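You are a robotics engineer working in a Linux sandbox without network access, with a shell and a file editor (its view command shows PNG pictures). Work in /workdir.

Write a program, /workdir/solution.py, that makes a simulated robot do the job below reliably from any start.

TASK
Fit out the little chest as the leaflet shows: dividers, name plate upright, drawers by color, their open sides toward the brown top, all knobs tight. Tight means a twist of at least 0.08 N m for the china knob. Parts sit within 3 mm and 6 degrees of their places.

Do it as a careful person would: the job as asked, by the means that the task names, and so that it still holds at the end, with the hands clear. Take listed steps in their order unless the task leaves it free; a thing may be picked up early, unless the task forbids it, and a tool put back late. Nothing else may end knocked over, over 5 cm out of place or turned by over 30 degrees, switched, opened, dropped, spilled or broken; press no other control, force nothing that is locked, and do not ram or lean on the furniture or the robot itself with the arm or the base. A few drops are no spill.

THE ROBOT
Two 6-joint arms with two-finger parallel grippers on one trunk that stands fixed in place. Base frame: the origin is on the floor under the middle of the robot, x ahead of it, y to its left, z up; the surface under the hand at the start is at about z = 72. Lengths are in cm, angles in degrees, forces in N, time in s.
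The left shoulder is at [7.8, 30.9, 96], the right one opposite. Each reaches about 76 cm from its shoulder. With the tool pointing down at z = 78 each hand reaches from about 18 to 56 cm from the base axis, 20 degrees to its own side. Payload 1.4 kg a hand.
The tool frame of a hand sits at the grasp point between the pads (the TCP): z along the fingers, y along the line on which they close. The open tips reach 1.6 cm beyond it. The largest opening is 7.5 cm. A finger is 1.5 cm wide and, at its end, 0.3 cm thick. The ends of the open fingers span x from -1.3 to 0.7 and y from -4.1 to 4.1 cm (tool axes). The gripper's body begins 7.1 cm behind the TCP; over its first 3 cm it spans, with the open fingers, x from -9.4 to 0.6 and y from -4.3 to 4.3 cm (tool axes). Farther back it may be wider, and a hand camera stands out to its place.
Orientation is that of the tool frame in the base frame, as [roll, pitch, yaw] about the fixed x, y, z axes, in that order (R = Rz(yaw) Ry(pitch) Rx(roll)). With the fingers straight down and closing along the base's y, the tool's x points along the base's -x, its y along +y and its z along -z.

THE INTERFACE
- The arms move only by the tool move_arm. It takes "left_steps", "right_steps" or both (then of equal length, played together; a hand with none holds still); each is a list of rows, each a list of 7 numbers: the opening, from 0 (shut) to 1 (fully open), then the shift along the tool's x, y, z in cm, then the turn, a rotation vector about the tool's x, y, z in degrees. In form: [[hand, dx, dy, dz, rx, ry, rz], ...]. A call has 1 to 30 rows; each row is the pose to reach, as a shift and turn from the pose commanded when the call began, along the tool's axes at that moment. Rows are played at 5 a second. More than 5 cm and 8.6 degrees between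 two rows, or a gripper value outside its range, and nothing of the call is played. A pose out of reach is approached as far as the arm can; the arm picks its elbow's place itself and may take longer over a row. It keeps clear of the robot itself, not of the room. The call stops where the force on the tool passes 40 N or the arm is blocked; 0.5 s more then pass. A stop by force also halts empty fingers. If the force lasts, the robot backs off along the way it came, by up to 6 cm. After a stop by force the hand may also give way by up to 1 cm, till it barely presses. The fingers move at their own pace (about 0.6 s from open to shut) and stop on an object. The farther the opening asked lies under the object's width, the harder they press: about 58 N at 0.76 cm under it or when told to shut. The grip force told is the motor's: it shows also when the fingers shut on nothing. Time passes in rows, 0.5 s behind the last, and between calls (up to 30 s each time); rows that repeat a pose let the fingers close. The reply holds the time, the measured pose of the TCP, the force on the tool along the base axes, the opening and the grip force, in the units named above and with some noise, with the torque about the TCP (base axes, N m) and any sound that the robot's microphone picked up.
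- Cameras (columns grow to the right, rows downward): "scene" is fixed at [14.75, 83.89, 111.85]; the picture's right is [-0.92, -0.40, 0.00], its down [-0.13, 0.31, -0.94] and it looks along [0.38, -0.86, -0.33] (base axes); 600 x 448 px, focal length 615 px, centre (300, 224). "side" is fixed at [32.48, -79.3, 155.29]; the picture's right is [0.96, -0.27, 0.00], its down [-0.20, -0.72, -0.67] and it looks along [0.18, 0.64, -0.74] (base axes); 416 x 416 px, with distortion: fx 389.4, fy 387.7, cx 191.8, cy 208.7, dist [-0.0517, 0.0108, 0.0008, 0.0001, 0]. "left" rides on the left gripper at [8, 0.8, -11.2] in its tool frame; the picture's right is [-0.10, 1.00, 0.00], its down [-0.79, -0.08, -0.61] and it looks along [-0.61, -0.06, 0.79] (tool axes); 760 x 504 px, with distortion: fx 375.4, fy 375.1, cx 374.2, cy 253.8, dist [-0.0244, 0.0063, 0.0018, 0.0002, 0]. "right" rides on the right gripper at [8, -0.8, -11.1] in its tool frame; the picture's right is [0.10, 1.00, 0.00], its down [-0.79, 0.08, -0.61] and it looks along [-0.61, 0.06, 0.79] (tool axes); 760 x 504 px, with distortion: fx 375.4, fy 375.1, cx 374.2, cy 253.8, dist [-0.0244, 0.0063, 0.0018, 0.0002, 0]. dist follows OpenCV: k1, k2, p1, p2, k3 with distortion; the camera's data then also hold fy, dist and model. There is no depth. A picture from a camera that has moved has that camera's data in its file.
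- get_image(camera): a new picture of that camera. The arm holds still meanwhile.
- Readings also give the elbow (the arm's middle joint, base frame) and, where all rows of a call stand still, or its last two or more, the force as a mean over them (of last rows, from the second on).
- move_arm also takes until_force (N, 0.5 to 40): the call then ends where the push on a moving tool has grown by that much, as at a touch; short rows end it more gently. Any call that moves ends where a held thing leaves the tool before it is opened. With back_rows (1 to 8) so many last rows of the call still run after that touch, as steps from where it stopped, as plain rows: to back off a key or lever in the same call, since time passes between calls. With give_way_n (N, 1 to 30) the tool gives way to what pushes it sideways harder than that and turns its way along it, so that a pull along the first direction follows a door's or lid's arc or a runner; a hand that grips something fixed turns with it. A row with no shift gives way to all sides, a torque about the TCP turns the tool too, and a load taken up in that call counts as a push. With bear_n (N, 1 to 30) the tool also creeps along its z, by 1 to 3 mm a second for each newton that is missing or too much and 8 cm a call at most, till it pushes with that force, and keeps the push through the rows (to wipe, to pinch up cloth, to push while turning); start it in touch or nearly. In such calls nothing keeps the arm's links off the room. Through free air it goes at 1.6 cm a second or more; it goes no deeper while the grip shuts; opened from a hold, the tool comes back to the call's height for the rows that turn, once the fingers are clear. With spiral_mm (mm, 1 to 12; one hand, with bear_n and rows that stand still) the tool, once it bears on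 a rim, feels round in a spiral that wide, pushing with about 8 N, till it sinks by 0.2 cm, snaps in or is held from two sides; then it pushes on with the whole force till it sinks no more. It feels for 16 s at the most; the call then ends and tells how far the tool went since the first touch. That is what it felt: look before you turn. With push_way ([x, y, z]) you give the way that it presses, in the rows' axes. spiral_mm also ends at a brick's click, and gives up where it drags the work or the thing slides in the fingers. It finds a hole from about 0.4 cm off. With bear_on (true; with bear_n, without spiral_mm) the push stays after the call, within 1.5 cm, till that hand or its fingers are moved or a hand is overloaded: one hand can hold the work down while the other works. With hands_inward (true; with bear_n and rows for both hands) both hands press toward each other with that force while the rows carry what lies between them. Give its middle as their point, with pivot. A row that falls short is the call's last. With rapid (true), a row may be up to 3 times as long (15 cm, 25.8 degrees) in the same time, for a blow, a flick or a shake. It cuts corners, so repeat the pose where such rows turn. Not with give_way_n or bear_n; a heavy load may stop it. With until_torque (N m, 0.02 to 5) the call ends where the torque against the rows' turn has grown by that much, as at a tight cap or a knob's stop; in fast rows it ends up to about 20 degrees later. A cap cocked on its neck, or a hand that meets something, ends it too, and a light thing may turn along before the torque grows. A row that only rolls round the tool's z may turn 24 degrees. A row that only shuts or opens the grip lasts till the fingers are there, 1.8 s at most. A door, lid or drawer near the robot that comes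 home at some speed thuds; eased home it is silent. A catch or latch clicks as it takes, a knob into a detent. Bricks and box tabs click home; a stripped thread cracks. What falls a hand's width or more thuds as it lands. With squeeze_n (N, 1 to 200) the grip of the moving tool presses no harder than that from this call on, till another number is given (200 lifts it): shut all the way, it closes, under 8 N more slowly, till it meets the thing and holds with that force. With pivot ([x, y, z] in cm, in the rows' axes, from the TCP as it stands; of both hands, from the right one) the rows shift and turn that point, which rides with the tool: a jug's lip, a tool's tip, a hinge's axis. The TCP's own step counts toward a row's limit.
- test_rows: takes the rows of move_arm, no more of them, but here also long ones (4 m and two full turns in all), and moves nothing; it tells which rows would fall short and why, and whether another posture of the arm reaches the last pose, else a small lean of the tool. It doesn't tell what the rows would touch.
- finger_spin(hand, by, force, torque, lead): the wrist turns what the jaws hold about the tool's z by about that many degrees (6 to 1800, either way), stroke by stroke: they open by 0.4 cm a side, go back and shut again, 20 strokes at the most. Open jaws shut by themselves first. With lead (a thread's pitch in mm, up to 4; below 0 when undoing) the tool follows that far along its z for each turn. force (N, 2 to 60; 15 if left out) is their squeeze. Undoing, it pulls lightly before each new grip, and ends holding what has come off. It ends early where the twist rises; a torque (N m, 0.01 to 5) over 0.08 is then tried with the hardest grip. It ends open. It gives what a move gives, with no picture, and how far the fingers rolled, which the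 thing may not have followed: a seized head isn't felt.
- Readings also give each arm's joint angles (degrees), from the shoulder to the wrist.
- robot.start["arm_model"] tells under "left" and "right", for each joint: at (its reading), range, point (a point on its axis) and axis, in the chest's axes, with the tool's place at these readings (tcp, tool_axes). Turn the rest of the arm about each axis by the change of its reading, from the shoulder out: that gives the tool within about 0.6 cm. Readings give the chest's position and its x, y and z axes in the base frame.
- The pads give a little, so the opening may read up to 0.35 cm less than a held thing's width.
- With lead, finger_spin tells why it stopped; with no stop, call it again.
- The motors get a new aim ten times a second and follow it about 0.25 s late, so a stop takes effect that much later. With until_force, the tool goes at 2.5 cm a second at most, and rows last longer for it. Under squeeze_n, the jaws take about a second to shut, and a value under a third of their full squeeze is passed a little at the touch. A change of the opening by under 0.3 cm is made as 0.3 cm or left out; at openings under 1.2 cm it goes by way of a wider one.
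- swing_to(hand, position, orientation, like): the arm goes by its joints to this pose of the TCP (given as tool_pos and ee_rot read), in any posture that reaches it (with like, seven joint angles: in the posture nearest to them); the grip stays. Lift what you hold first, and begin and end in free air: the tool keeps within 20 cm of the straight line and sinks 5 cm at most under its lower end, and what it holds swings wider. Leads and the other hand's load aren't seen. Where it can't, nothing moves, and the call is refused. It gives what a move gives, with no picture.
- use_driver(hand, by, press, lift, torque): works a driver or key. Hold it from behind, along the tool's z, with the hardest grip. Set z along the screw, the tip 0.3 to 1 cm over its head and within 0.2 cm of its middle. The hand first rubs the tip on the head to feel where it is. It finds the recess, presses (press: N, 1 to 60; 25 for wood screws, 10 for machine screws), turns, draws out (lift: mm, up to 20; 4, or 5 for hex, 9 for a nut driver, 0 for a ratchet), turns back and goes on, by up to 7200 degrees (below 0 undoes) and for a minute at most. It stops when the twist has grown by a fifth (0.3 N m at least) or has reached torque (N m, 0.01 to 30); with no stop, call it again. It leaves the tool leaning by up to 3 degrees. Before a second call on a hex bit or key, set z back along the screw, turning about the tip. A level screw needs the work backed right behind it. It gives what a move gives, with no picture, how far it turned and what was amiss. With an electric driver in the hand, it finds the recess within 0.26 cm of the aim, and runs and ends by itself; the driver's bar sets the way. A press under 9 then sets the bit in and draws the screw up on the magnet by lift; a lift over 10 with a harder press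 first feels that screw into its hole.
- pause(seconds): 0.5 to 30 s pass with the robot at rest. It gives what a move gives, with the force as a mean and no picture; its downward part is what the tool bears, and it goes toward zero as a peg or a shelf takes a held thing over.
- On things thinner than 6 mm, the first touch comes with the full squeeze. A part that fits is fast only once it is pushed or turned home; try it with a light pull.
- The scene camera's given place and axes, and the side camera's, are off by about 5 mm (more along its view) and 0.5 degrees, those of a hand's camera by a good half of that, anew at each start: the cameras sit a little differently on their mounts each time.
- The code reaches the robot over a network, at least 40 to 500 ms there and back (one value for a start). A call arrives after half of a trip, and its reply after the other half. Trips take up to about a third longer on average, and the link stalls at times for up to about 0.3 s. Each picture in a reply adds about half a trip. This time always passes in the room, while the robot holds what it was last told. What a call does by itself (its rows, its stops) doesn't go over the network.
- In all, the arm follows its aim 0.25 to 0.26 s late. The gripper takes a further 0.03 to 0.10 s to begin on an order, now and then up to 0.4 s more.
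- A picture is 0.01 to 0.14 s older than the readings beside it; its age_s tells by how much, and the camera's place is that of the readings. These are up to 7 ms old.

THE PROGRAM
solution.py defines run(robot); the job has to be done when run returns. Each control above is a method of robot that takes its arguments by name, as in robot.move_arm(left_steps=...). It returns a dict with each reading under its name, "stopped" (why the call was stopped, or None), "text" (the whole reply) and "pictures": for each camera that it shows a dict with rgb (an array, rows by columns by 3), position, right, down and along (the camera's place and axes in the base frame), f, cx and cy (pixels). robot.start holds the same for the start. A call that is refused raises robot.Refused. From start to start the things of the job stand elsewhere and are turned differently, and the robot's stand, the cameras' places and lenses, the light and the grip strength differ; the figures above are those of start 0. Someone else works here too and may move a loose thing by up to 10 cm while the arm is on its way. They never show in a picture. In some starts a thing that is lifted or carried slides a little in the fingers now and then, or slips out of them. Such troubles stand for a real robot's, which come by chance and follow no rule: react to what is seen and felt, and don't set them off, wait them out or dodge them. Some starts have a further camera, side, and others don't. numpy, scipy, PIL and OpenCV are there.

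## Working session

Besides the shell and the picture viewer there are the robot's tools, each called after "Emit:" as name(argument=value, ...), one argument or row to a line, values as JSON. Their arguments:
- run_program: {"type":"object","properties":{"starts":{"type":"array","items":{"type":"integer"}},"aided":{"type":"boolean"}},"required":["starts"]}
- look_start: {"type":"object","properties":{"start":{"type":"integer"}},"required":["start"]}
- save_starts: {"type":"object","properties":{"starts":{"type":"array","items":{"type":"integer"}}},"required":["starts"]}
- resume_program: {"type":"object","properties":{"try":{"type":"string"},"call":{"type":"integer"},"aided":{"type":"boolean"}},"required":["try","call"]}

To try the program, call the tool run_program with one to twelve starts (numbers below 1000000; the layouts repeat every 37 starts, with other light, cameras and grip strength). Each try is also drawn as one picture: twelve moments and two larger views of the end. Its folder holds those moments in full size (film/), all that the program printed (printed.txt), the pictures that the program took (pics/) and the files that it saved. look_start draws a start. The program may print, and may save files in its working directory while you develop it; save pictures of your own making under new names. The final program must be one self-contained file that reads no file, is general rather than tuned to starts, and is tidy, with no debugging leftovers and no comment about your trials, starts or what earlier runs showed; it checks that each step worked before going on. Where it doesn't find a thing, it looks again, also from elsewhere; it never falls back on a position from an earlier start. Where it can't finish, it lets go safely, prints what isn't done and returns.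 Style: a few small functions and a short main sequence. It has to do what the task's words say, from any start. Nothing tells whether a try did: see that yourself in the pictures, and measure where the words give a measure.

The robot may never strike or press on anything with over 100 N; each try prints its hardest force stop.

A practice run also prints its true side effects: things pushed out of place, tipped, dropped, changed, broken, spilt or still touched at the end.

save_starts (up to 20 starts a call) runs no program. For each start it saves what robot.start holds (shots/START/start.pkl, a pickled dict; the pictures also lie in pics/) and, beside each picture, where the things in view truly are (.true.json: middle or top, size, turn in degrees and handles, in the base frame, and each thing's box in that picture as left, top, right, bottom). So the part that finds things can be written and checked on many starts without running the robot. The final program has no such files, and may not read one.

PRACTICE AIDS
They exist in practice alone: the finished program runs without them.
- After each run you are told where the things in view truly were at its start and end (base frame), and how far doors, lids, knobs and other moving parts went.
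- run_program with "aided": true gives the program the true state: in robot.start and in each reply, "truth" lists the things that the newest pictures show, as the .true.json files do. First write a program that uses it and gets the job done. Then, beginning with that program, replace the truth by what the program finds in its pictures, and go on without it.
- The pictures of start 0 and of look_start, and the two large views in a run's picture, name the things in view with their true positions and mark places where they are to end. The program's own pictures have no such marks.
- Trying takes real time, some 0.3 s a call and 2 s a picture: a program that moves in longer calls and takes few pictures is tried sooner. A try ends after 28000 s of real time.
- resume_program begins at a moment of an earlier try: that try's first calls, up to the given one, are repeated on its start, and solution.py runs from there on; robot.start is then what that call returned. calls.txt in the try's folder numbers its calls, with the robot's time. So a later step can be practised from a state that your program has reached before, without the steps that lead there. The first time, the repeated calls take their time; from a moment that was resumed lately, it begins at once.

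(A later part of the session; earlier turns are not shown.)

```bash
cd /workdir; cat > truth.py <<'E'
import json,glob,pickle
def truth(i):
    out=[]
    for f in glob.glob(f'shots/{i}/pics/*.true.json'):
        for t in json.load(open(f))['things']:
            if not any(o['name']==t['name'] and o['centre']==t['centre'] for o in out): out.append(t)
    return sorted(out,key=lambda t:t['name'])
if __name__=='__main__':
  for i in range(37):
    s=pickle.load(open(f'shots/{i}/start.pkl','rb'))
    T=truth(i)
    f=[t for t in T if 'frame' in t['name']][0]
    ld=[t for t in T if 'long' in t['name']]
    odd=[(t['name'][:9],t['tilt']) for t in T if t['tilt']>2]
    print(i,len(T),'side' in s['pictures'],f['centre'],f['yaw'],'L',[(t['centre'][:2],t['yaw']) for t in ld],odd)
E
python3 truth.py
```

```text
0 16 True [52.5, -4.6, 74.9] 28.0 L [([62.7, -36.5], -90.0)] [('green min', 17)]
1 16 True [38.6, 11.4, 74.9] -90.0 L [([52.5, -22.3], -87.0)] [('china kno', 180), ('name plat', 11), ('yellow mi', 12)]
2 16 True [48.9, 4.6, 74.9] -178.0 L [([57.6, -27.0], -88.0)] [('pink mini', 12)]
3 16 True [49.4, 13.2, 74.9] -174.0 L [([62.7, -21.5], -90.0)] [('grey mini', 11)]
4 16 True [43.6, 17.9, 74.9] 94.0 L [([47.7, -16.3], -87.0)] [('china kno', 74), ('grey mini', 87), ('yellow mi', 9)]
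5 16 True [42.9, 5.0, 74.9] -7.0 L [([52.7, -21.5], -90.0)] []
6 16 True [53.6, 4.9, 74.9] 84.0 L [([67.7, -27.4], -92.0)] [('name plat', 17), ('pink mini', 19)]
7 16 True [39.4, 7.6, 74.9] 106.0 L [([52.7, -21.5], -90.0)] [('yellow mi', 13)]
8 16 True [53.4, -0.2, 74.9] -39.0 L [([63.0, -33.0], -88.0)] [('green min', 12), ('yellow mi', 14)]
9 16 True [54.7, 9.1, 74.9] 172.0 L [([63.6, -22.0], -86.0)] [('pink mini', 12)]
10 16 True [41.2, 0.9, 74.9] -96.0 L [([57.7, -26.5], -90.0)] [('green min', 15)]
11 16 True [30.9, 8.5, 74.9] -21.0 L [([47.7, -21.5], -90.0)] [('grey mini', 18)]
12 16 True [36.2, 15.3, 74.9] 29.0 L [([47.7, -16.5], -90.0)] [('china kno', 180), ('green min', 14), ('grey mini', 12), ('yellow mi', 87)]
13 16 True [44.8, 7.0, 74.9] -175.0 L [([57.7, -26.5], -90.0)] [('grey mini', 14)]
14 16 True [47.9, 15.0, 74.9] -18.0 L [([58.2, -17.8], -91.0)] [('china kno', 180), ('pink mini', 87)]
15 16 True [47.6, 4.6, 74.9] 31.0 L [([57.7, -26.5], -90.0)] [('green min', 13), ('grey mini', 11)]
16 16 True [47.1, -4.3, 74.9] -114.0 L [([58.0, -37.7], -90.0)] [('green min', 12), ('grey mini', 15)]
17 16 True [42.9, 7.9, 74.9] -107.0 L [([52.7, -21.5], -90.0)] [('pink mini', 17)]
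18 16 True [53.8, 9.2, 74.9] -88.0 L [([64.1, -21.6], -89.0)] [('grey mini', 15), ('yellow mi', 14)]
19 16 True [48.1, 15.4, 74.9] 60.0 L [([57.7, -16.5], -90.0)] [('green min', 14)]
20 16 True [51.7, 3.0, 74.9] -24.0 L [([67.7, -26.5], -90.0)] [('name plat', 19)]
21 16 True [54.7, 0.5, 74.9] -64.0 L [([62.7, -31.5], -90.0)] [('grey mini', 11)]
22 16 True [48.2, 14.1, 74.9] 158.0 L [([57.7, -16.5], -90.0)] [('pink mini', 14)]
23 16 True [54.3, 7.3, 74.9] 10.0 L [([62.7, -21.5], -90.0)] [('grey mini', 13)]
24 16 True [44.7, 13.0, 74.9] 172.0 L [([58.1, -20.4], -85.0)] [('grey mini', 13), ('name plat', 11)]
25 16 True [52.9, 4.9, 74.9] 99.0 L [([62.7, -26.5], -90.0)] []
26 16 True [33.4, 7.1, 74.9] 6.0 L [([47.7, -21.5], -90.0)] [('china kno', 70)]
27 16 True [43.2, 13.6, 74.9] 177.0 L [([57.7, -16.5], -90.0)] [('grey mini', 17), ('pink mini', 14)]
28 16 True [47.6, 4.3, 74.9] -80.0 L [([57.7, -26.5], -90.0)] [('green min', 17), ('grey mini', 13), ('pink mini', 87)]
29 16 True [43.6, 2.2, 74.9] -151.0 L [([52.7, -26.5], -90.0)] [('green min', 24)]
30 16 True [45.1, 6.3, 74.9] -12.0 L [([52.7, -21.5], -90.0)] [('grey mini', 14), ('name plat', 10), ('pink mini', 12)]
31 16 True [43.0, -0.1, 74.9] -14.0 L [([52.7, -31.5], -90.0)] [('pink mini', 12)]
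32 16 True [45.9, 3.1, 74.9] 172.0 L [([57.7, -26.5], -90.0)] [('china kno', 73), ('green min', 87), ('grey mini', 13), ('name plat', 14), ('pink mini', 10)]
33 16 True [47.8, 5.7, 74.9] 158.0 L [([57.7, -26.5], -90.0)] []
34 16 True [44.8, 6.8, 74.9] 79.0 L [([57.7, -21.5], -90.0)] [('china kno', 180), ('grey mini', 15)]
35 16 True [55.2, 7.9, 74.9] 142.0 L [([62.8, -23.4], -92.0)] [('grey mini', 13), ('name plat', 13), ('yellow mi', 87)]
36 16 True [43.5, 9.8, 74.9] 117.0 L [([52.7, -21.5], -90.0)] [('yellow mi', 16)]
```

```bash
cd /workdir; python3 -c "
from truth import *
import numpy as np
for i in [0,1,4,12,14,26,28,32,35]:
    print('--',i)
    for t in truth(i): print('  ',t['name'],t['centre'],t['size'],t['yaw'],t['tilt'],t['foot_top_z'],{k:v for k,v in t.items() if k not in ('name','centre','size','yaw','tilt','foot_top_z','box')} or '')
" | head -120
```

```text
-- 0
   china knob [54.6, -23.1, 73.2] [2.3, 2.2, 2.4] -81.0 0 [72.0, 74.4] 
   china knob [56.5, -33.8, 74.1] [2.3, 2.2, 2.4] 0.0 0 [72.9, 75.3] 
   china knob [50.0, -24.7, 73.2] [2.3, 2.2, 2.4] 148.0 0 [72.0, 74.4] 
   china knob [49.5, -33.8, 74.1] [2.3, 2.2, 2.4] 0.0 0 [72.9, 75.3] 
   china knob [44.8, -25.6, 74.1] [2.3, 2.2, 2.4] 166.0 0 [72.9, 75.3] 
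   green mini drawer [41.9, 38.4, 75.6] [5.7, 4.9, 6.2] -151.0 17 [71.9, 79.3] 
   grey mini drawer [34.1, 23.5, 75.1] [5.7, 4.9, 6.2] -169.0 0 [72.0, 78.2] 
   little chest frame [52.5, -4.6, 74.9] [20.8, 16.8, 5.8] 28.0 0 [72.0, 77.8] 
   long divider [62.7, -36.5, 75.1] [17.7, 0.5, 4.4] -90.0 0 [72.9, 77.3] 
   name plate [51.8, -52.8, 72.5] [5.4, 2.0, 1.0] 156.0 0 [72.0, 73.0] 
   pink mini drawer [63.6, 17.0, 76.0] [5.7, 4.9, 6.2] -122.0 0 [72.9, 79.1] 
   red mini drawer [47.7, 18.7, 76.0] [5.7, 4.9, 6.2] -32.0 0 [72.9, 79.1] 
   short divider [53.0, -40.0, 75.1] [10.2, 0.5, 4.4] 0.0 0 [72.9, 77.3] 
   short divider [53.0, -45.3, 75.1] [10.2, 0.5, 4.4] 0.0 0 [72.9, 77.3] 
   teal mini drawer [53.7, 28.5, 76.0] [5.7, 4.9, 6.2] 85.0 0 [72.9, 79.1] 
   yellow mini drawer [64.5, 25.9, 76.0] [5.7, 4.9, 6.2] -84.0 0 [72.9, 79.1] 
-- 1
   china knob [45.3, -7.8, 73.2] [2.3, 2.2, 2.4] -99.0 180 [72.0, 74.4] 
   china knob [46.2, -19.9, 74.1] [2.3, 2.2, 2.4] 3.0 0 [72.9, 75.3] 
   china knob [45.8, -4.6, 73.2] [2.3, 2.2, 2.4] -169.0 0 [72.0, 74.4] 
   china knob [37.0, -23.5, 74.1] [2.3, 2.2, 2.4] 109.0 0 [72.9, 75.3] 
   china knob [35.3, -4.1, 73.2] [2.3, 2.2, 2.4] 3.0 0 [72.0, 74.4] 
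   green mini drawer [26.2, 40.8, 76.0] [5.7, 4.9, 6.2] -125.0 0 [72.9, 79.1] 
   grey mini drawer [32.3, 31.5, 76.0] [5.7, 4.9, 6.2] -2.0 0 [72.9, 79.1] 
   little chest frame [38.6, 11.4, 74.9] [20.8, 16.8, 5.8] -90.0 0 [72.0, 77.8] 
   long divider [52.5, -22.3, 75.1] [17.7, 0.5, 4.4] -87.0 0 [72.9, 77.3] 
   name plate [25.6, -30.1, 73.0] [5.4, 2.0, 1.0] 47.0 11 [72.0, 74.0] 
   pink mini drawer [48.3, 30.5, 76.0] [5.7, 4.9, 6.2] -120.0 0 [72.9, 79.1] 
   red mini drawer [40.1, 33.7, 76.0] [5.7, 4.9, 6.2] -87.0 0 [72.9, 79.1] 
   short divider [43.0, -26.2, 75.1] [10.2, 0.5, 4.4] 3.0 0 [72.9, 77.3] 
   short divider [43.2, -31.5, 75.1] [10.2, 0.5, 4.4] 3.0 0 [72.9, 77.3] 
   teal mini drawer [40.5, 43.6, 76.0] [5.7, 4.9, 6.2] 98.0 0 [72.9, 79.1] 
   yellow mini drawer [48.9, 51.9, 75.7] [5.7, 4.9, 6.2] -134.0 12 [71.9, 79.5] 
-- 4
   china knob [39.4, -4.5, 73.0] [2.3, 2.2, 2.4] -157.0 74 [71.2, 74.9] 
   china knob [41.4, -14.0, 74.1] [2.3, 2.2, 2.4] 3.0 0 [72.9, 75.3] 
   china knob [37.6, 0.3, 73.2] [2.3, 2.2, 2.4] -135.0 0 [72.0, 74.4] 
   china knob [32.9, -14.2, 74.1] [2.3, 2.2, 2.4] -173.0 0 [72.9, 75.3] 
   china knob [25.7, 6.6, 73.2] [2.3, 2.2, 2.4] -147.0 0 [72.0, 74.4] 
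   green mini drawer [21.9, 47.2, 76.0] [5.7, 4.9, 6.2] -106.0 0 [72.9, 79.1] 
   grey mini drawer [29.5, 27.3, 74.4] [5.7, 4.9, 6.2] 36.0 87 [71.8, 77.0] 
   little chest frame [43.6, 17.9, 74.9] [20.8, 16.8, 5.8] 94.0 0 [72.0, 77.8] 
   long divider [47.7, -16.3, 75.1] [17.7, 0.5, 4.4] -87.0 0 [72.9, 77.3] 
   name plate [24.0, -22.5, 73.4] [5.4, 2.0, 1.0] 97.0 0 [72.9, 73.9] 
   pink mini drawer [44.4, 39.4, 76.0] [5.7, 4.9, 6.2] -87.0 0 [72.9, 79.1] 
   red mini drawer [35.4, 39.0, 76.0] [5.7, 4.9, 6.2] -87.0 0 [72.9, 79.1] 
   short divider [38.2, -20.4, 75.1] [10.2, 0.5, 4.4] 3.0 0 [72.9, 77.3] 
   short divider [38.6, -25.7, 75.1] [10.2, 0.5, 4.4] 3.0 0 [72.9, 77.3] 
   teal mini drawer [32.3, 46.7, 76.0] [5.7, 4.9, 6.2] 51.0 0 [72.9, 79.1] 
   yellow mini drawer [43.4, 58.4, 75.6] [5.7, 4.9, 6.2] -127.0 9 [71.9, 79.2] 
-- 12
   china knob [40.2, -1.3, 73.2] [2.3, 2.2, 2.4] -31.0 0 [72.0, 74.4] 
   china knob [41.5, -13.8, 74.1] [2.3, 2.2, 2.4] 0.0 0 [72.9, 75.3] 
   china knob [31.3, -9.6, 74.1] [2.3, 2.2, 2.4] 176.0 0 [72.9, 75.3] 
   china knob [34.5, -13.8, 74.1] [2.3, 2.2, 2.4] 0.0 0 [72.9, 75.3] 
   china knob [20.8, -2.5, 73.2] [2.3, 2.2, 2.4] 66.0 180 [72.0, 74.4] 
   green mini drawer [26.3, 57.8, 75.6] [5.7, 4.9, 6.2] 66.0 14 [71.9, 79.3] 
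   grey mini drawer [20.4, 44.9, 75.7] [5.7, 4.9, 6.2] 123.0 12 [71.9, 79.5] 
   little chest frame [36.2, 15.3, 74.9] [20.8, 16.8, 5.8] 29.0 0 [72.0, 77.8] 
   long divider [47.7, -16.5, 75.1] [17.7, 0.5, 4.4] -90.0 0 [72.9, 77.3] 
   name plate [31.3, -34.1, 72.5] [5.4, 2.0, 1.0] -29.0 0 [72.0, 73.0] 
   pink mini drawer [46.6, 34.4, 76.0] [5.7, 4.9, 6.2] -170.0 0 [72.9, 79.1] 
   red mini drawer [35.3, 38.0, 76.0] [5.7, 4.9, 6.2] -97.0 0 [72.9, 79.1] 
   short divider [38.0, -20.0, 75.1] [10.2, 0.5, 4.4] 0.0 0 [72.9, 77.3] 
   short divider [38.0, -25.3, 75.1] [10.2, 0.5, 4.4] 0.0 0 [72.9, 77.3] 
   teal mini drawer [36.6, 47.9, 76.0] [5.7, 4.9, 6.2] 83.0 0 [72.9, 79.1] 
   yellow mini drawer [48.7, 59.0, 74.4] [5.7, 4.9, 6.2] 171.0 87 [71.8, 77.0] 
-- 14
   china knob [50.5, -3.0, 73.2] [2.3, 2.2, 2.4] -2.0 0 [72.0, 74.4] 
   china knob [51.2, -12.3, 74.1] [2.3, 2.2, 2.4] -140.0 0 [72.9, 75.3] 
   china knob [42.6, -2.6, 73.2] [2.3, 2.2, 2.4] -144.0 0 [72.0, 74.4] 
   china knob [45.6, -13.4, 74.1] [2.3, 2.2, 2.4] -154.0 0 [72.9, 75.3] 
   china knob [37.6, -2.7, 73.2] [2.3, 2.2, 2.4] 104.0 180 [72.0, 74.4] 
   green mini drawer [39.8, 58.1, 75.1] [5.7, 4.9, 6.2] 159.0 0 [72.0, 78.2] 
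   grey mini drawer [36.4, 42.1, 76.0] [5.7, 4.9, 6.2] 9.0 0 [72.9, 79.1] 
   little chest frame [47.9, 15.0, 74.9] [20.8, 16.8, 5.8] -18.0 0 [72.0, 77.8] 
   long divider [58.2, -17.8, 75.1] [17.7, 0.5, 4.4] -91.0 0 [72.9, 77.3] 
   name plate [41.9, -35.6, 72.5] [5.4, 2.0, 1.0] -104.0 0 [72.0, 73.0] 
   pink mini drawer [57.6, 27.3, 74.4] [5.7, 4.9, 6.2] 17.0 87 [71.8, 77.0] 
   red mini drawer [46.5, 38.5, 76.0] [5.7, 4.9, 6.2] -90.0 0 [72.9, 79.1] 
   short divider [48.5, -21.2, 75.1] [10.2, 0.5, 4.4] -1.0 0 [72.9, 77.3] 
   short divider [48.4, -26.5, 75.1] [10.2, 0.5, 4.4] -1.0 0 [72.9, 77.3] 
   teal mini drawer [46.5, 48.5, 76.0] [5.7, 4.9, 6.2] 90.0 0 [72.9, 79.1] 
   yellow mini drawer [53.3, 51.5, 76.0] [5.7, 4.9, 6.2] -85.0 0 [72.9, 79.1] 
-- 26
   china knob [39.8, -7.3, 73.2] [2.3, 2.2, 2.4] -22.0 0 [72.0, 74.4] 
   china knob [41.5, -18.8, 74.1] [2.3, 2.2, 2.4] 0.0 0 [72.9, 75.3] 
   china knob [32.6, -5.2, 73.2] [2.3, 2.2, 2.4] -15.0 0 [72.0, 74.4] 
   china knob [34.5, -18.8, 74.1] [2.3, 2.2, 2.4] 0.0 0 [72.9, 75.3] 
   china knob [23.7, -4.0, 73.1] [2.3, 2.2, 2.4] 56.0 70 [71.2, 74.9] 
   green mini drawer [19.2, 43.1, 76.0] [5.7, 4.9, 6.2] 152.0 0 [72.9, 79.1] 
   grey mini drawer [28.6, 23.4, 75.1] [5.7, 4.9, 6.2] -115.0 0 [72.0, 78.2] 
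   little chest frame [33.4, 7.1, 74.9] [20.8, 16.8, 5.8] 6.0 0 [72.0, 77.8] 
   long divider [47.7, -21.5, 75.1] [17.7, 0.5, 4.4] -90.0 0 [72.9, 77.3] 
   name plate [22.0, -36.2, 72.5] [5.4, 2.0, 1.0] -160.0 0 [72.0, 73.0] 
   pink mini drawer [37.9, 23.9, 75.1] [5.7, 4.9, 6.2] 124.0 0 [72.0, 78.2] 
   red mini drawer [32.5, 35.0, 76.0] [5.7, 4.9, 6.2] -92.0 0 [72.9, 79.1] 
   short divider [38.0, -25.0, 75.1] [10.2, 0.5, 4.4] 0.0 0 [72.9, 77.3] 
   short divider [38.0, -30.3, 75.1] [10.2, 0.5, 4.4] 0.0 0 [72.9, 77.3] 
   teal mini drawer [32.7, 43.2, 76.0] [5.7, 4.9, 6.2] -71.0 0 [72.9, 79.1] 
   yellow mini drawer [43.5, 42.3, 76.0] [5.7, 4.9, 6.2] -152.0 0 [72.9, 79.1] 
-- 28
   china knob [51.5, -18.3, 74.1] [2.3, 2.2, 2.4] 0.0 0 [72.9, 75.3] 
   china knob [51.5, -23.8, 74.1] [2.3, 2.2, 2.4] 0.0 0 [72.9, 75.3] 
   china knob [51.1, -14.0, 73.2] [2.3, 2.2, 2.4] 34.0 0 [72.0, 74.4] 
   china knob [42.6, -24.2, 74.1] [2.3, 2.2, 2.4] -37.0 0 [72.9, 75.3] 
   china knob [39.8, -19.5, 74.1] [2.3, 2.2, 2.4] 83.0 0 [72.9, 75.3] 
   green mini drawer [31.1, 44.4, 75.7] [5.7, 4.9, 6.2] 102.0 17 [71.9, 79.6] 
   grey mini drawer [30.8, 32.1, 75.7] [5.7, 4.9, 6.2] -160.0 13 [71.9, 79.5] 
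   little chest frame [47.6, 4.3, 74.9] [20.8, 16.8, 5.8] -80.0 0 [72.0, 77.8] 
   long divider [57.7, -26.5, 75.1] [17.7, 0.5, 4.4] -90.0 0 [72.9, 77.3] 
   name plate [41.0, -46.9, 72.5] [5.4, 2.0, 1.0] -6.0 0 [72.0, 73.0] 
   pink mini drawer [49.8, 18.6, 74.4] [5.7, 4.9, 6.2] 4.0 87 [71.8, 77.0] 
   red mini drawer [46.5, 28.5, 76.0] [5.7, 4.9, 6.2] -90.0 0 [72.9, 79.1] 
   short divider [48.0, -30.0, 75.1] [10.2, 0.5, 4.4] 0.0 0 [72.9, 77.3] 
   short divider [48.0, -35.3, 75.1] [10.2, 0.5, 4.4] 0.0 0 [72.9, 77.3] 
   teal mini drawer [46.5, 38.5, 76.0] [5.7, 4.9, 6.2] 90.0 0 [72.9, 79.1] 
   yellow mini drawer [54.3, 41.0, 76.0] [5.7, 4.9, 6.2] 156.0 0 [72.9, 79.1] 
-- 32
```

Emit:
look_start(
  start=4,
)

```text
time: 0.0
left_tool_pos: [30.15, 29.11, 95.5]
left_ee_rot: [-179.4, 0.2, 179.9]
left_force: [-0.2, -0.1, 0.3]
left_torque: [-0.02, -0.01, -0.04]
left_finger_gap: 7.5
left_grip_force: 0.1
left_joint angles: [1.4, 3.1, 0.0, 107.1, 69.6, 89.4, 1.3]
left_elbow: [9.41, 29.89, 122.41]
right_tool_pos: [27.37, -2.25, 95.46]
right_ee_rot: [-179.9, 0.6, -179.8]
right_force: [0.4, 0.4, 0.4]
right_torque: [0.0, -0.04, -0.01]
right_finger_gap: 7.5
right_grip_force: 0.1
right_joint angles: [47.4, 23.6, 0.0, 81.7, 74.4, 90.5, 47.1]
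right_elbow: [14.5, -20.8, 120.21]
chest position: [0.0, 0.02, 96.0]
chest axes: [[1.0, 0.0, 0.0], [0.0, 1.0, 0.0], [0.0, 0.0, 1.0]]
pictures: runs/003_start4/pics/000_scene.png, runs/003_start4/pics/000_right.png, runs/003_start4/pics/000_left.png, runs/003_start4/pics/000_side.png
```

View /workdir/runs/003_start4/pics/000_right.png

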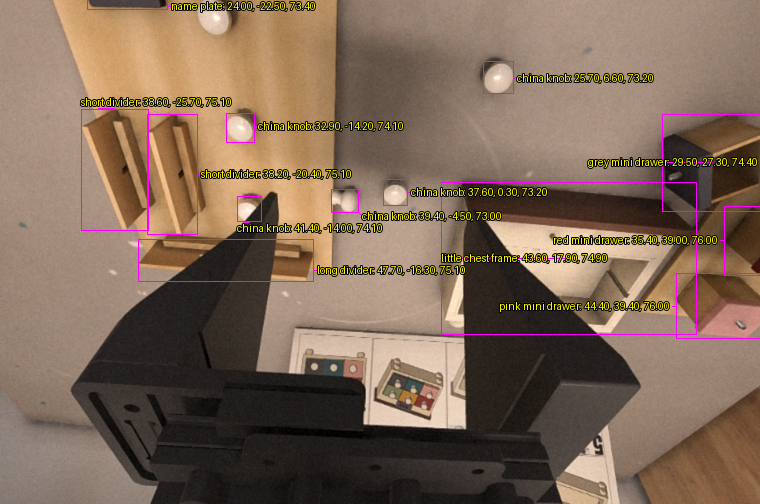

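```bash
cd /workdir; python3 -c "
from PIL import Image
ims=[Image.open(f'shots/{i}/pics/000_scene.png').convert('RGB') for i in range(12,37)]
w,h=400,299
M=Image.new('RGB',(w*5,h*5))
for i in range(25):
    M.paste(ims[i].resize((w,h)),((i%5)*w,(i//5)*h))
M.save('v/m.png')
"; python3 -c "
import pickle
for i in range(37):
    s=pickle.load(open(f'shots/{i}/start.pkl','rb'))
    p=s['pictures']
    print(i,s['left_tool_pos'],s['right_tool_pos'],p['scene']['position'],p['scene']['f'],p['side']['position'],p['side']['f'],p['left']['f'],p['left']['cx'],p['left']['cy'])
"
```

```text
0 [28.54, 43.2, 101.06] [29.22, -16.03, 102.04] [ 14.75  83.89 111.85] 615.4 [ 32.48 -79.3  155.29] 389.4 375.4 374.2 253.8
1 [33.61, 20.6, 95.33] [29.08, -41.65, 101.05] [  2.27   1.72 148.89] 285.8 [ 62.53 -48.42 165.41] 415.4 375.4 374.2 253.8
2 [29.08, 16.78, 98.74] [35.48, -17.26, 95.49] [ 19.92  89.14 117.09] 551.3 [ 75.05 -61.93 152.78] 408.0 375.4 374.2 253.8
3 [28.26, 18.04, 100.48] [35.67, -47.73, 95.44] [ -4.04  77.68 120.25] 590.1 [ 81.61 -57.93 161.95] 451.4 375.4 374.2 253.8
4 [30.15, 29.11, 95.5] [27.37, -2.25, 95.46] [  5.19 101.28 124.43] 615.4 [ 74.47 -48.32 146.31] 375.6 375.4 374.2 253.8
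5 [32.35, 22.68, 95.41] [36.11, -47.13, 95.33] [  0.37  85.36 128.11] 512.2 [ 68.91  82.54 143.78] 415.7 375.4 374.2 253.8
6 [31.03, 12.26, 95.6] [30.43, -13.5, 100.02] [ -3.79  68.34 113.64] 575.9 [ 45.02 -71.49 150.46] 396.8 375.4 374.2 253.8
7 [31.21, 24.19, 101.26] [35.83, -47.47, 95.4] [ -6.27  88.6  124.54] 577.3 [ 82.91 -54.85 157.78] 431.6 375.4 374.2 253.8
8 [25.39, 9.13, 100.36] [31.67, -53.4, 95.57] [ 32.    91.44 110.73] 615.4 [ 29.44  57.09 166.34] 412.4 375.4 374.2 253.8
9 [32.6, 22.19, 98.98] [30.83, -12.58, 95.5] [ -8.34 112.44 122.27] 615.4 [ 40.22 -51.51 162.83] 377.7 375.4 374.2 253.8
10 [29.9, 15.08, 98.75] [26.77, -46.29, 95.39] [-6.0000e-02  8.2070e+01  1.1224e+02] 603.7 [ 77.46 -50.51 166.11] 407.8 375.4 374.2 253.8
11 [30.67, 24.91, 99.55] [26.92, -3.81, 95.54] [  6.45  90.2  120.79] 589.6 [ 26.43 -65.63 146.44] 505.1 375.4 374.2 253.8
12 [30.46, 25.12, 95.48] [27.18, 0.88, 95.58] [  1.91   1.89 148.59] 246.8 [ 73.71 -61.27 142.88] 420.1 375.4 374.2 253.8
13 [33.93, 20.16, 95.49] [27.08, -45.22, 95.35] [ 21.24  90.59 106.86] 615.4 [ 71.58 -49.28 167.69] 431.6 375.4 374.2 253.8
14 [33.22, 21.47, 95.53] [29.53, -40.45, 95.03] [ -8.02  89.62 114.96] 615.4 [ 69.39 -54.09 159.89] 411.8 375.4 374.2 253.8
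15 [30.12, 14.58, 98.07] [31.59, -10.7, 95.51] [ 19.9   87.34 118.11] 519.8 [ 81.45 -35.24 163.76] 381.4 375.4 374.2 253.8
16 [26.89, 5.28, 95.56] [35.43, -17.33, 95.5] [ 14.56  80.97 116.75] 555.1 [ 73.87 -63.06 162.14] 381.0 375.4 374.2 253.8
17 [29.58, 15.34, 99.03] [26.28, -6.93, 98.98] [ -2.39  80.2  127.28] 511.7 [ 62.2  -58.27 155.82] 419.4 375.4 374.2 253.8
18 [34.35, 19.43, 95.36] [35.62, -47.82, 95.39] [ 12.46  90.94 116.2 ] 591.5 [ 72.14  85.21 143.7 ] 404.2 375.4 374.2 253.8
19 [35.3, 29.85, 95.42] [30.26, -39.63, 95.2] [  1.89  82.72 124.25] 510.3 [ 60.87 -61.56 153.86] 445.2 375.4 374.2 253.8
20 [25.75, 46.78, 102.0] [26.58, -45.59, 98.43] [-11.58 108.48 136.66] 615.4 [ 62.1   84.68 141.76] 459.4 375.4 374.2 253.8
21 [27.08, 45.36, 101.88] [31.66, -53.79, 95.64] [ 53.4   89.97 123.35] 615.4 [  4.09  79.37 187.09] 564.5 375.4 374.2 253.8
22 [37.27, 25.84, 95.46] [29.44, -40.66, 95.17] [ 14.52  95.55 119.83] 551.2 [ 79.62 -51.7  158.54] 441.1 375.4 374.2 253.8
23 [32.31, 22.63, 99.43] [28.8, -42.44, 95.25] [ 46.58  98.78 130.18] 500.7 [ 65.78 -54.51 169.45] 413.4 375.4 374.2 253.8
24 [34.05, 28.28, 95.38] [28.83, -41.93, 95.21] [  5.97 124.98 131.48] 615.4 [ 62.77  89.82 137.38] 408.2 375.4 374.2 253.8
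25 [34.64, 18.89, 95.46] [27.14, -44.99, 98.45] [ -3.99 112.34 135.01] 615.4 [ 86.83 -61.86 154.57] 432.5 375.4 374.2 253.8
26 [27.63, 19.01, 102.33] [31.67, -10.2, 98.26] [  0.53  88.37 112.72] 615.4 [ 62.27 -63.57 147.33] 422.7 375.4 374.2 253.8
27 [29.8, 25.72, 95.41] [29.56, -40.63, 99.67] [ 15.83  99.39 114.57] 583.5 [ 84.83 -58.23 146.59] 440.4 375.4 374.2 253.8
28 [30.0, 14.85, 98.45] [26.82, -45.59, 100.89] [ 46.96  90.95 122.38] 561.1 [-17.23  49.51 194.76] 546.3 375.4 374.2 253.8
29 [30.75, 11.77, 95.57] [31.79, -9.65, 95.53] [  2.19  78.43 127.42] 596.6 [ 64.55 -51.91 164.57] 421.6 375.4 374.2 253.8
30 [29.79, 15.29, 99.27] [28.31, -43.61, 101.65] [  1.78   0.77 148.26] 239.9 [ 80.27 -55.8  155.84] 481.6 375.4 374.2 253.8
31 [31.59, 11.5, 95.51] [30.42, -13.75, 95.54] [ 19.94  84.79 106.95] 615.4 [ 75.69 -67.35 147.98] 405.7 375.4 374.2 253.8
32 [30.01, 14.23, 101.25] [32.53, -52.4, 95.42] [ -0.45  71.46 125.14] 570.4 [ 83.87 -55.68 163.86] 415.0 375.4 374.2 253.8
33 [34.97, 18.07, 95.5] [32.86, -52.1, 95.65] [7.000e-02 7.644e+01 1.195e+02] 575.5 [ 67.22 -71.33 159.34] 406.7 375.4 374.2 253.8
34 [32.94, 21.88, 97.53] [35.19, -48.58, 95.53] [ 29.18  91.34 120.93] 608.5 [ 94.46 -48.31 159.1 ] 433.5 375.4 374.2 253.8
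35 [35.52, 17.35, 95.54] [28.32, -43.25, 99.41] [ -6.33  90.91 106.87] 558.8 [ 87.11 -54.31 160.41] 408.9 375.4 374.2 253.8
36 [36.92, 30.89, 95.58] [28.89, -42.09, 99.26] [ 49.68 102.9  109.83] 553.7 [ 77.39 -39.9  167.91] 417.7 375.4 374.2 253.8
```

View /workdir/v/m.png

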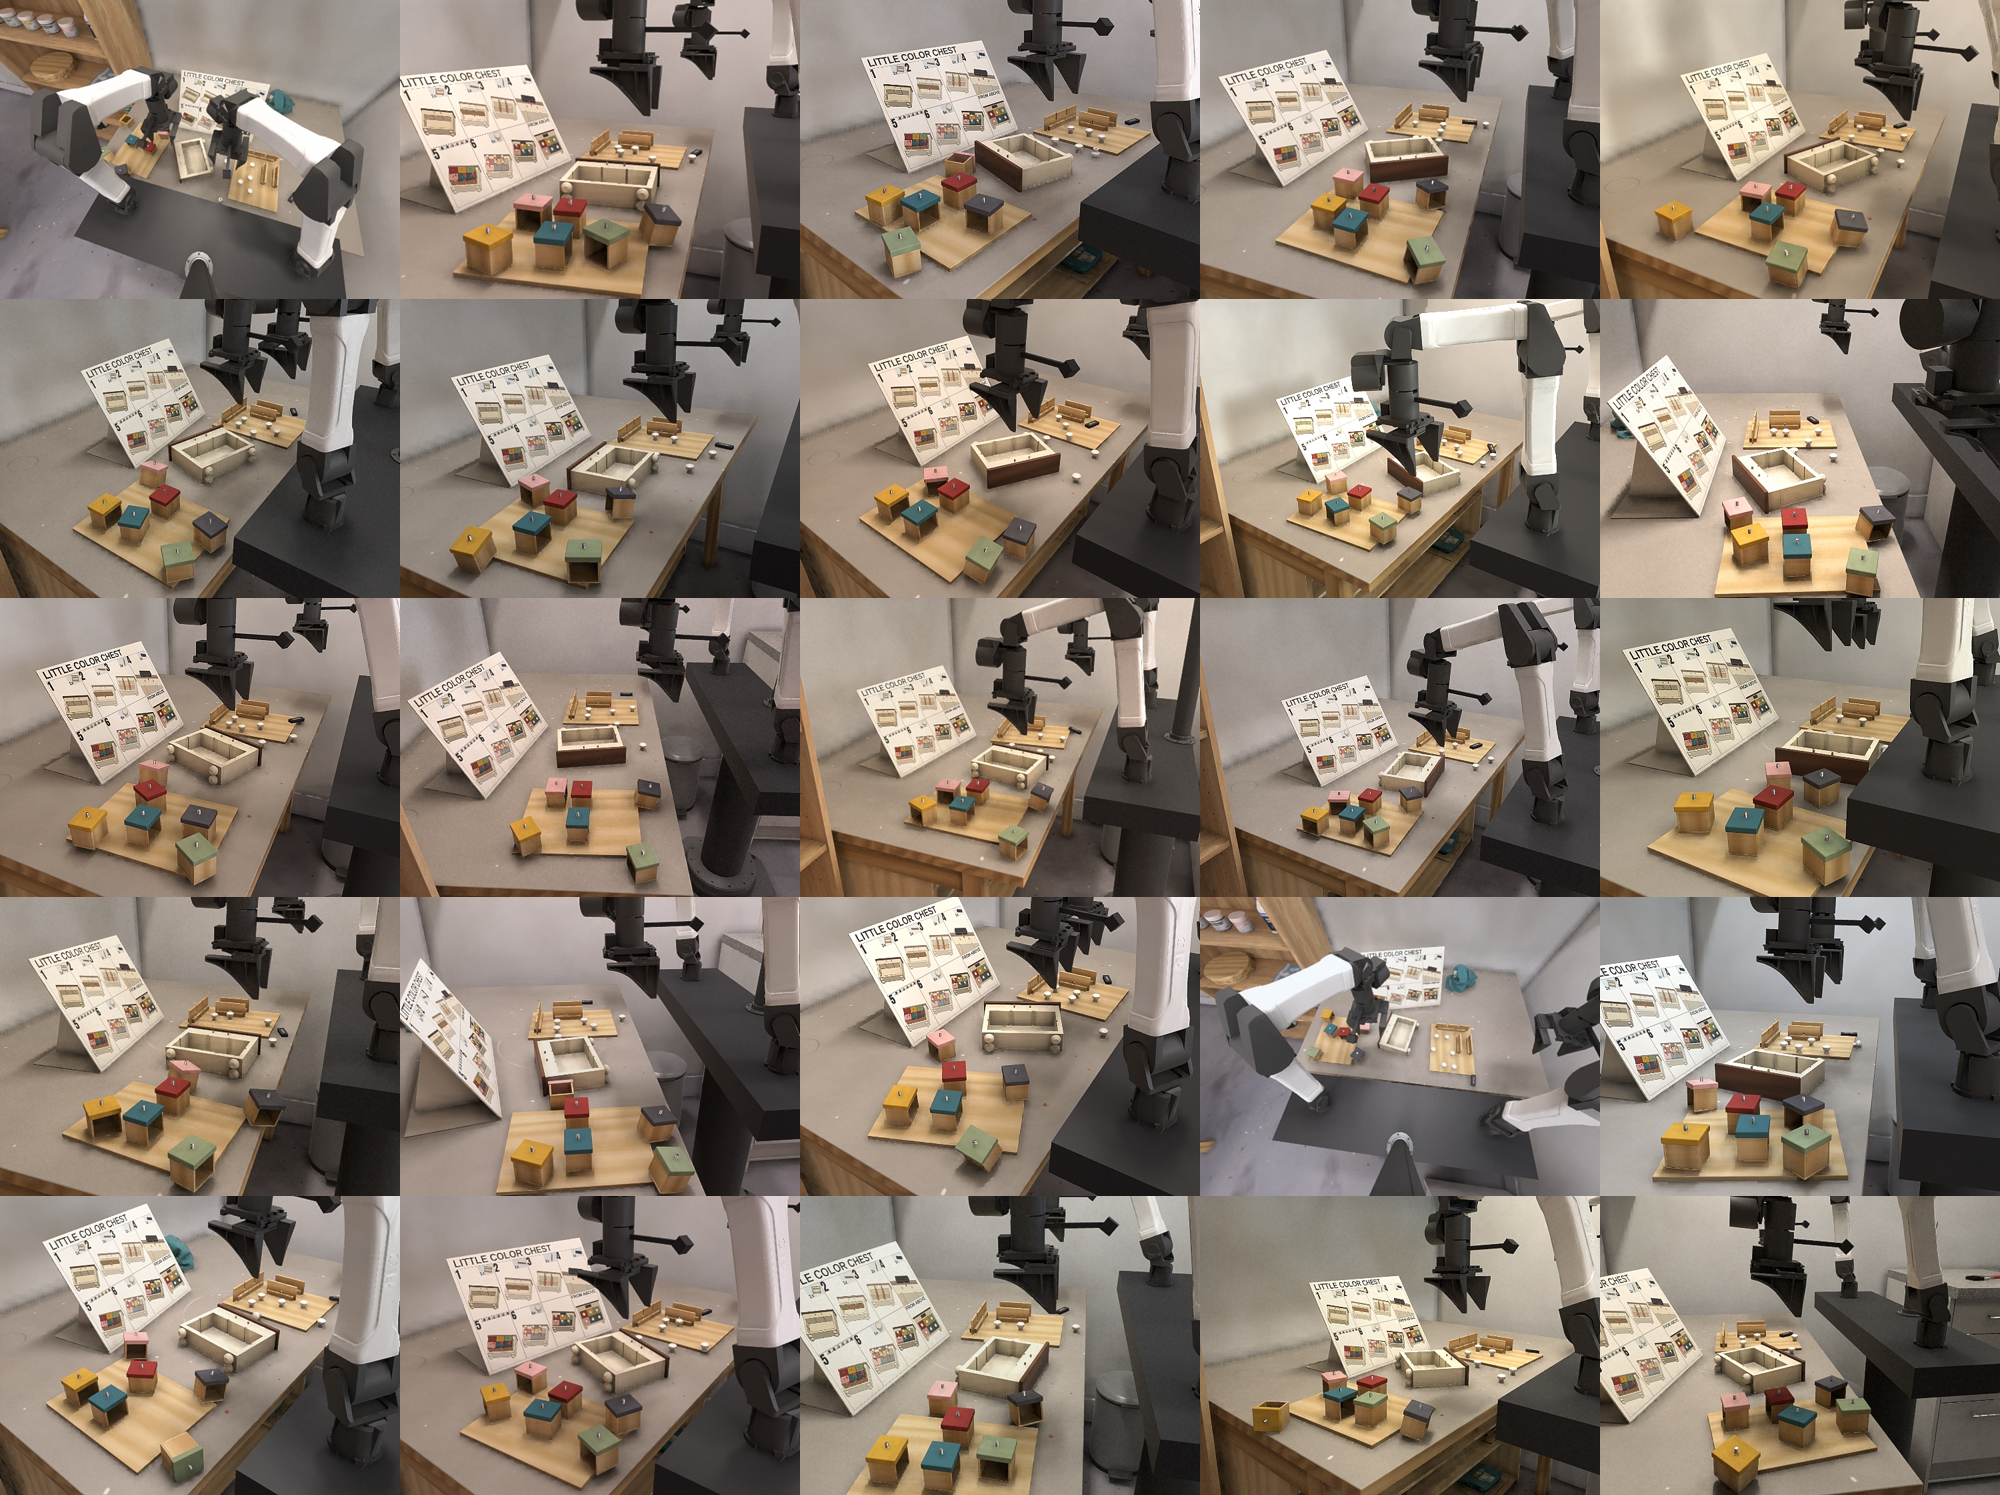

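```bash
cd /workdir; cat > solution.py <<'E'
import numpy as np, os, pickle, sys, time
from scipy.spatial.transform import Rotation as Rot
def pose(r,h):
    T=np.eye(4); T[:3,:3]=Rot.from_euler('xyz',r[h+'_ee_rot'],degrees=True).as_matrix(); T[:3,3]=r[h+'_tool_pos']; return T
def down(p,yaw=0,pitch=0):
    T=np.eye(4); T[:3,:3]=Rot.from_euler('z',yaw,degrees=True).as_matrix()@Rot.from_euler('y',-pitch,degrees=True).as_matrix()@np.diag([-1,1,-1.]); T[:3,3]=p; return T
class A:
    def __init__(s,robot,h): s.robot=robot; s.h=h; s.r=robot.start; s.cmd=pose(s.r,h); s.g=1
    def go(s,T,**k):
        D=np.linalg.inv(s.cmd)@T
        rv=Rot.from_matrix(D[:3,:3]).as_rotvec(degrees=True)
        n=int(max(np.linalg.norm(D[:3,3])/3,np.linalg.norm(rv)/7))+1
        rows=[[s.g,*(D[:3,3]*(i+1)/n),*(rv*(i+1)/n)] for i in range(n)]
        rows=[[float(v) for v in r] for r in rows]
        t=time.time()
        s.r=s.robot.move_arm(**{s.h+'_steps':rows},**k); s.cmd=T
        P=pose(s.r,s.h)
        print('go',T[:3,3],'err',(P[:3,3]-T[:3,3]).round(2),Rot.from_matrix(P[:3,:3]@T[:3,:3].T).as_rotvec(degrees=True).round(2),s.r['stopped'],list(s.r['pictures']),s.r[s.h+'_joint angles'],round(time.time()-t,2))
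def run(robot):
    print(os.getcwd(),os.listdir('.'),os.path.exists('/workdir/truth.py'),os.cpu_count(),[m for m in dir(robot) if m[0]!='_'])
    R=A(robot,'right'); L=A(robot,'left')
    L.go(down([30,40,100]))
    print(L.r['text'])
    print(L.r.keys())
    for p,y,pi in [([42,0,100],0,45),([52,-8,98],0,45),([52,4,98],0,45),([52,14,98],0,45),([52,-8,88],0,50),([52,4,88],0,50),([52,14,88],0,50),([42,4,98],0,0),([38,8,90],0,0),([34,8,84],0,0),([36,8,88],70,0),([36,8,88],-20,0),([46,-14,88],0,0),([42,-28,86],0,0),([42,-28,86],-70,0),([30,-36,80],0,0)]:
        R.go(down(p,y,pi))
        t=time.time()
        r=robot.get_image(camera='right')
        print(time.time()-t)
    print(r['text'])
    print(r.get('truth'))
    R.go(down([30,-30,100]))
    for p,y,pi in [([40,36,92],0,0),([36,36,84],0,0),([36,36,86],-90,0)]:
        L.go(down(p,y,pi))
        r=robot.get_image(camera='left')
E
```

```text
(no output)
```

Emit:
run_program(
  starts=[26],
  aided=true,
)

```text
start 26: the program ran to its end; ended at 56 s after 40 calls; force stops 0; side effects: none; picture: runs/004_start26/film.png
truly, at the start (base frame, cm): little chest frame middle [33.4, 7.1, 74.9], turned 6.0 degrees; long divider middle [47.7, -21.5, 75.1], turned -90.0 degrees; short divider middle [38.0, -25.0, 75.1], turned 0.0 degrees; short divider middle [38.0, -30.3, 75.1], turned 0.0 degrees; name plate middle [22.0, -36.2, 72.5], turned -160.0 degrees; red mini drawer middle [32.5, 35.0, 76.0], turned -92.0 degrees; yellow mini drawer middle [43.5, 42.3, 76.0], turned -152.0 degrees; green mini drawer middle [19.2, 43.1, 76.0], turned 152.0 degrees; pink mini drawer middle [37.9, 23.9, 75.1], turned 124.0 degrees; teal mini drawer middle [32.7, 43.2, 76.0], turned -71.0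 degrees; grey mini drawer middle [28.6, 23.4, 75.1], turned -115.0 degrees; china knob middle [39.8, -7.3, 73.2], turned -22.0 degrees; china knob middle [41.5, -18.8, 74.1], turned 0.0 degrees; china knob middle [32.6, -5.2, 73.2], turned -15.0 degrees; china knob middle [34.5, -18.8, 74.1], turned 0.0 degrees; china knob middle [23.7, -4.0, 73.1], turned 56.0 degrees
truly, at the end (base frame, cm): little chest frame middle [33.4, 7.1, 74.9], turned 6.0 degrees; long divider middle [47.7, -21.5, 75.1], turned -90.0 degrees; short divider middle [38.0, -25.0, 75.1], turned 0.0 degrees; short divider middle [38.0, -30.3, 75.1], turned 0.0 degrees; name plate middle [22.0, -36.2, 72.5], turned -160.0 degrees; red mini drawer middle [32.5, 35.0, 76.0], turned -92.0 degrees; yellow mini drawer middle [43.5, 42.3, 76.0], turned -152.0 degrees; green mini drawer middle [19.2, 43.1, 76.0], turned 152.0 degrees; pink mini drawer middle [37.9, 23.9, 75.1], turned 124.0 degrees; teal mini drawer middle [32.7, 43.2, 76.0], turned -71.0 degrees; grey mini drawer middle [28.6, 23.4, 75.1], turned -115.0 degrees; china knob middle [39.8, -7.3, 73.2], turned -22.0 degrees; china knob middle [41.5, -18.8, 74.1], turned 0.0 degrees; china knob middle [32.6, -5.2, 73.2], turned -15.0 degrees; china knob middle [34.5, -18.8, 74.1], turned 0.0 degrees; china knob middle [23.7, -4.0, 73.1], turned 56.0 degrees
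0, 77.8]}, {'name': 'long divider', 'centre': [47.7, -21.5, 75.1], 'size': [17.7, 0.5, 4.4], 'yaw': -90.0, 'tilt': 0, 'foot_top_z': [72.9, 77.3]}, {'name': 'short divider', 'centre': [38.0, -25.0, 75.1], 'size': [10.2, 0.5, 4.4], 'yaw': 0.0, 'tilt': 0, 'foot_top_z': [72.9, 77.3]}, {'name': 'short divider', 'centre': [38.0, -30.3, 75.1], 'size': [10.2, 0.5, 4.4], 'yaw': 0.0, 'tilt': 0, 'foot_top_z': [72.9, 77.3]}, {'name': 'name plate', 'centre': [22.0, -36.2, 72.5], 'size': [5.4, 2.0, 1.0], 'yaw': -160.0, 'tilt': 0, 'foot_top_z': [72.0, 73.0]}, {'name': 'red mini drawer', 'centre': [32.5, 35.0, 76.0], 'size': [5.7, 4.9, 6.2], 'yaw': -92.0, 'tilt': 0, 'foot_top_z': [72.9, 79.1]}, {'name': 'yellow mini drawer', 'centre': [43.5, 42.3, 76.0], 'size': [5.7, 4.9, 6.2], 'yaw': -152.0, 'tilt': 0, 'foot_top_z': [72.9, 79.1]}, {'name': 'green mini drawer', 'centre': [19.2, 43.1, 76.0], 'size': [5.7, 4.9, 6.2], 'yaw': 152.0, 'tilt': 0, 'foot_top_z': [72.9, 79.1]}, {'name': 'pink mini drawer', 'centre': [37.9, 23.9, 75.1], 'size': [5.7, 4.9, 6.2], 'yaw': 124.0, 'tilt': 0, 'foot_top_z': [72.0, 78.2]}, {'name': 'teal mini drawer', 'centre': [32.7, 43.2, 76.0], 'size': [5.7, 4.9, 6.2], 'yaw': -71.0, 'tilt': 0, 'foot_top_z': [72.9, 79.1]}, {'name': 'grey mini drawer', 'centre': [28.6, 23.4, 75.1], 'size': [5.7, 4.9, 6.2], 'yaw': -115.0, 'tilt': 0, 'foot_top_z': [72.0, 78.2]}, {'name': 'china knob', 'centre': [39.8, -7.3, 73.2], 'size': [2.3, 2.2, 2.4], 'yaw': -22.0, 'tilt': 0, 'foot_top_z': [72.0, 74.4]}, {'name': 'china knob', 'centre': [41.5, -18.8, 74.1], 'size': [2.3, 2.2, 2.4], 'yaw': 0.0, 'tilt': 0, 'foot_top_z': [72.9, 75.3]}, {'name': 'china knob', 'centre': [32.6, -5.2, 73.2], 'size': [2.3, 2.2, 2.4], 'yaw': -15.0, 'tilt': 0, 'foot_top_z': [72.0, 74.4]}, {'name': 'china knob',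 'centre': [34.5, -18.8, 74.1], 'size': [2.3, 2.2, 2.4], 'yaw': 0.0, 'tilt': 0, 'foot_top_z': [72.9, 75.3]}, {'name': 'china knob', 'centre': [23.7, -4.0, 73.1], 'size': [2.3, 2.2, 2.4], 'yaw': 56.0, 'tilt': 70, 'foot_top_z': [71.2, 74.9]}]
go [ 30. -30. 100.] err [ 1.91 -4.27 -5.65] [  0.61 -12.2    0.16] None [] [-9.5, -3.1, 0.0, 115.0, 56.1, 87.4, -9.3] 1.17
go [40. 36. 92.] err [-0.59  0.24  0.04] [ 0.5  0.1 -0.1] None [] [-9.1, 25.6, 0.0, 86.7, 67.7, 90.5, -9.2] 1.02
go [36. 36. 84.] err [-0.21 -0.05 -0.25] [0.5 0.4 0.2] None [] [-9.6, 24.3, 0.0, 108.8, 47.3, 90.6, -9.5] 0.76
go [36. 36. 86.] err [ 0.08  0.08 -0.18] [0.1 0.3 0.6] None [] [-3.1, 13.2, 0.0, 118.6, 48.4, 90.1, -92.5] 1.77
```

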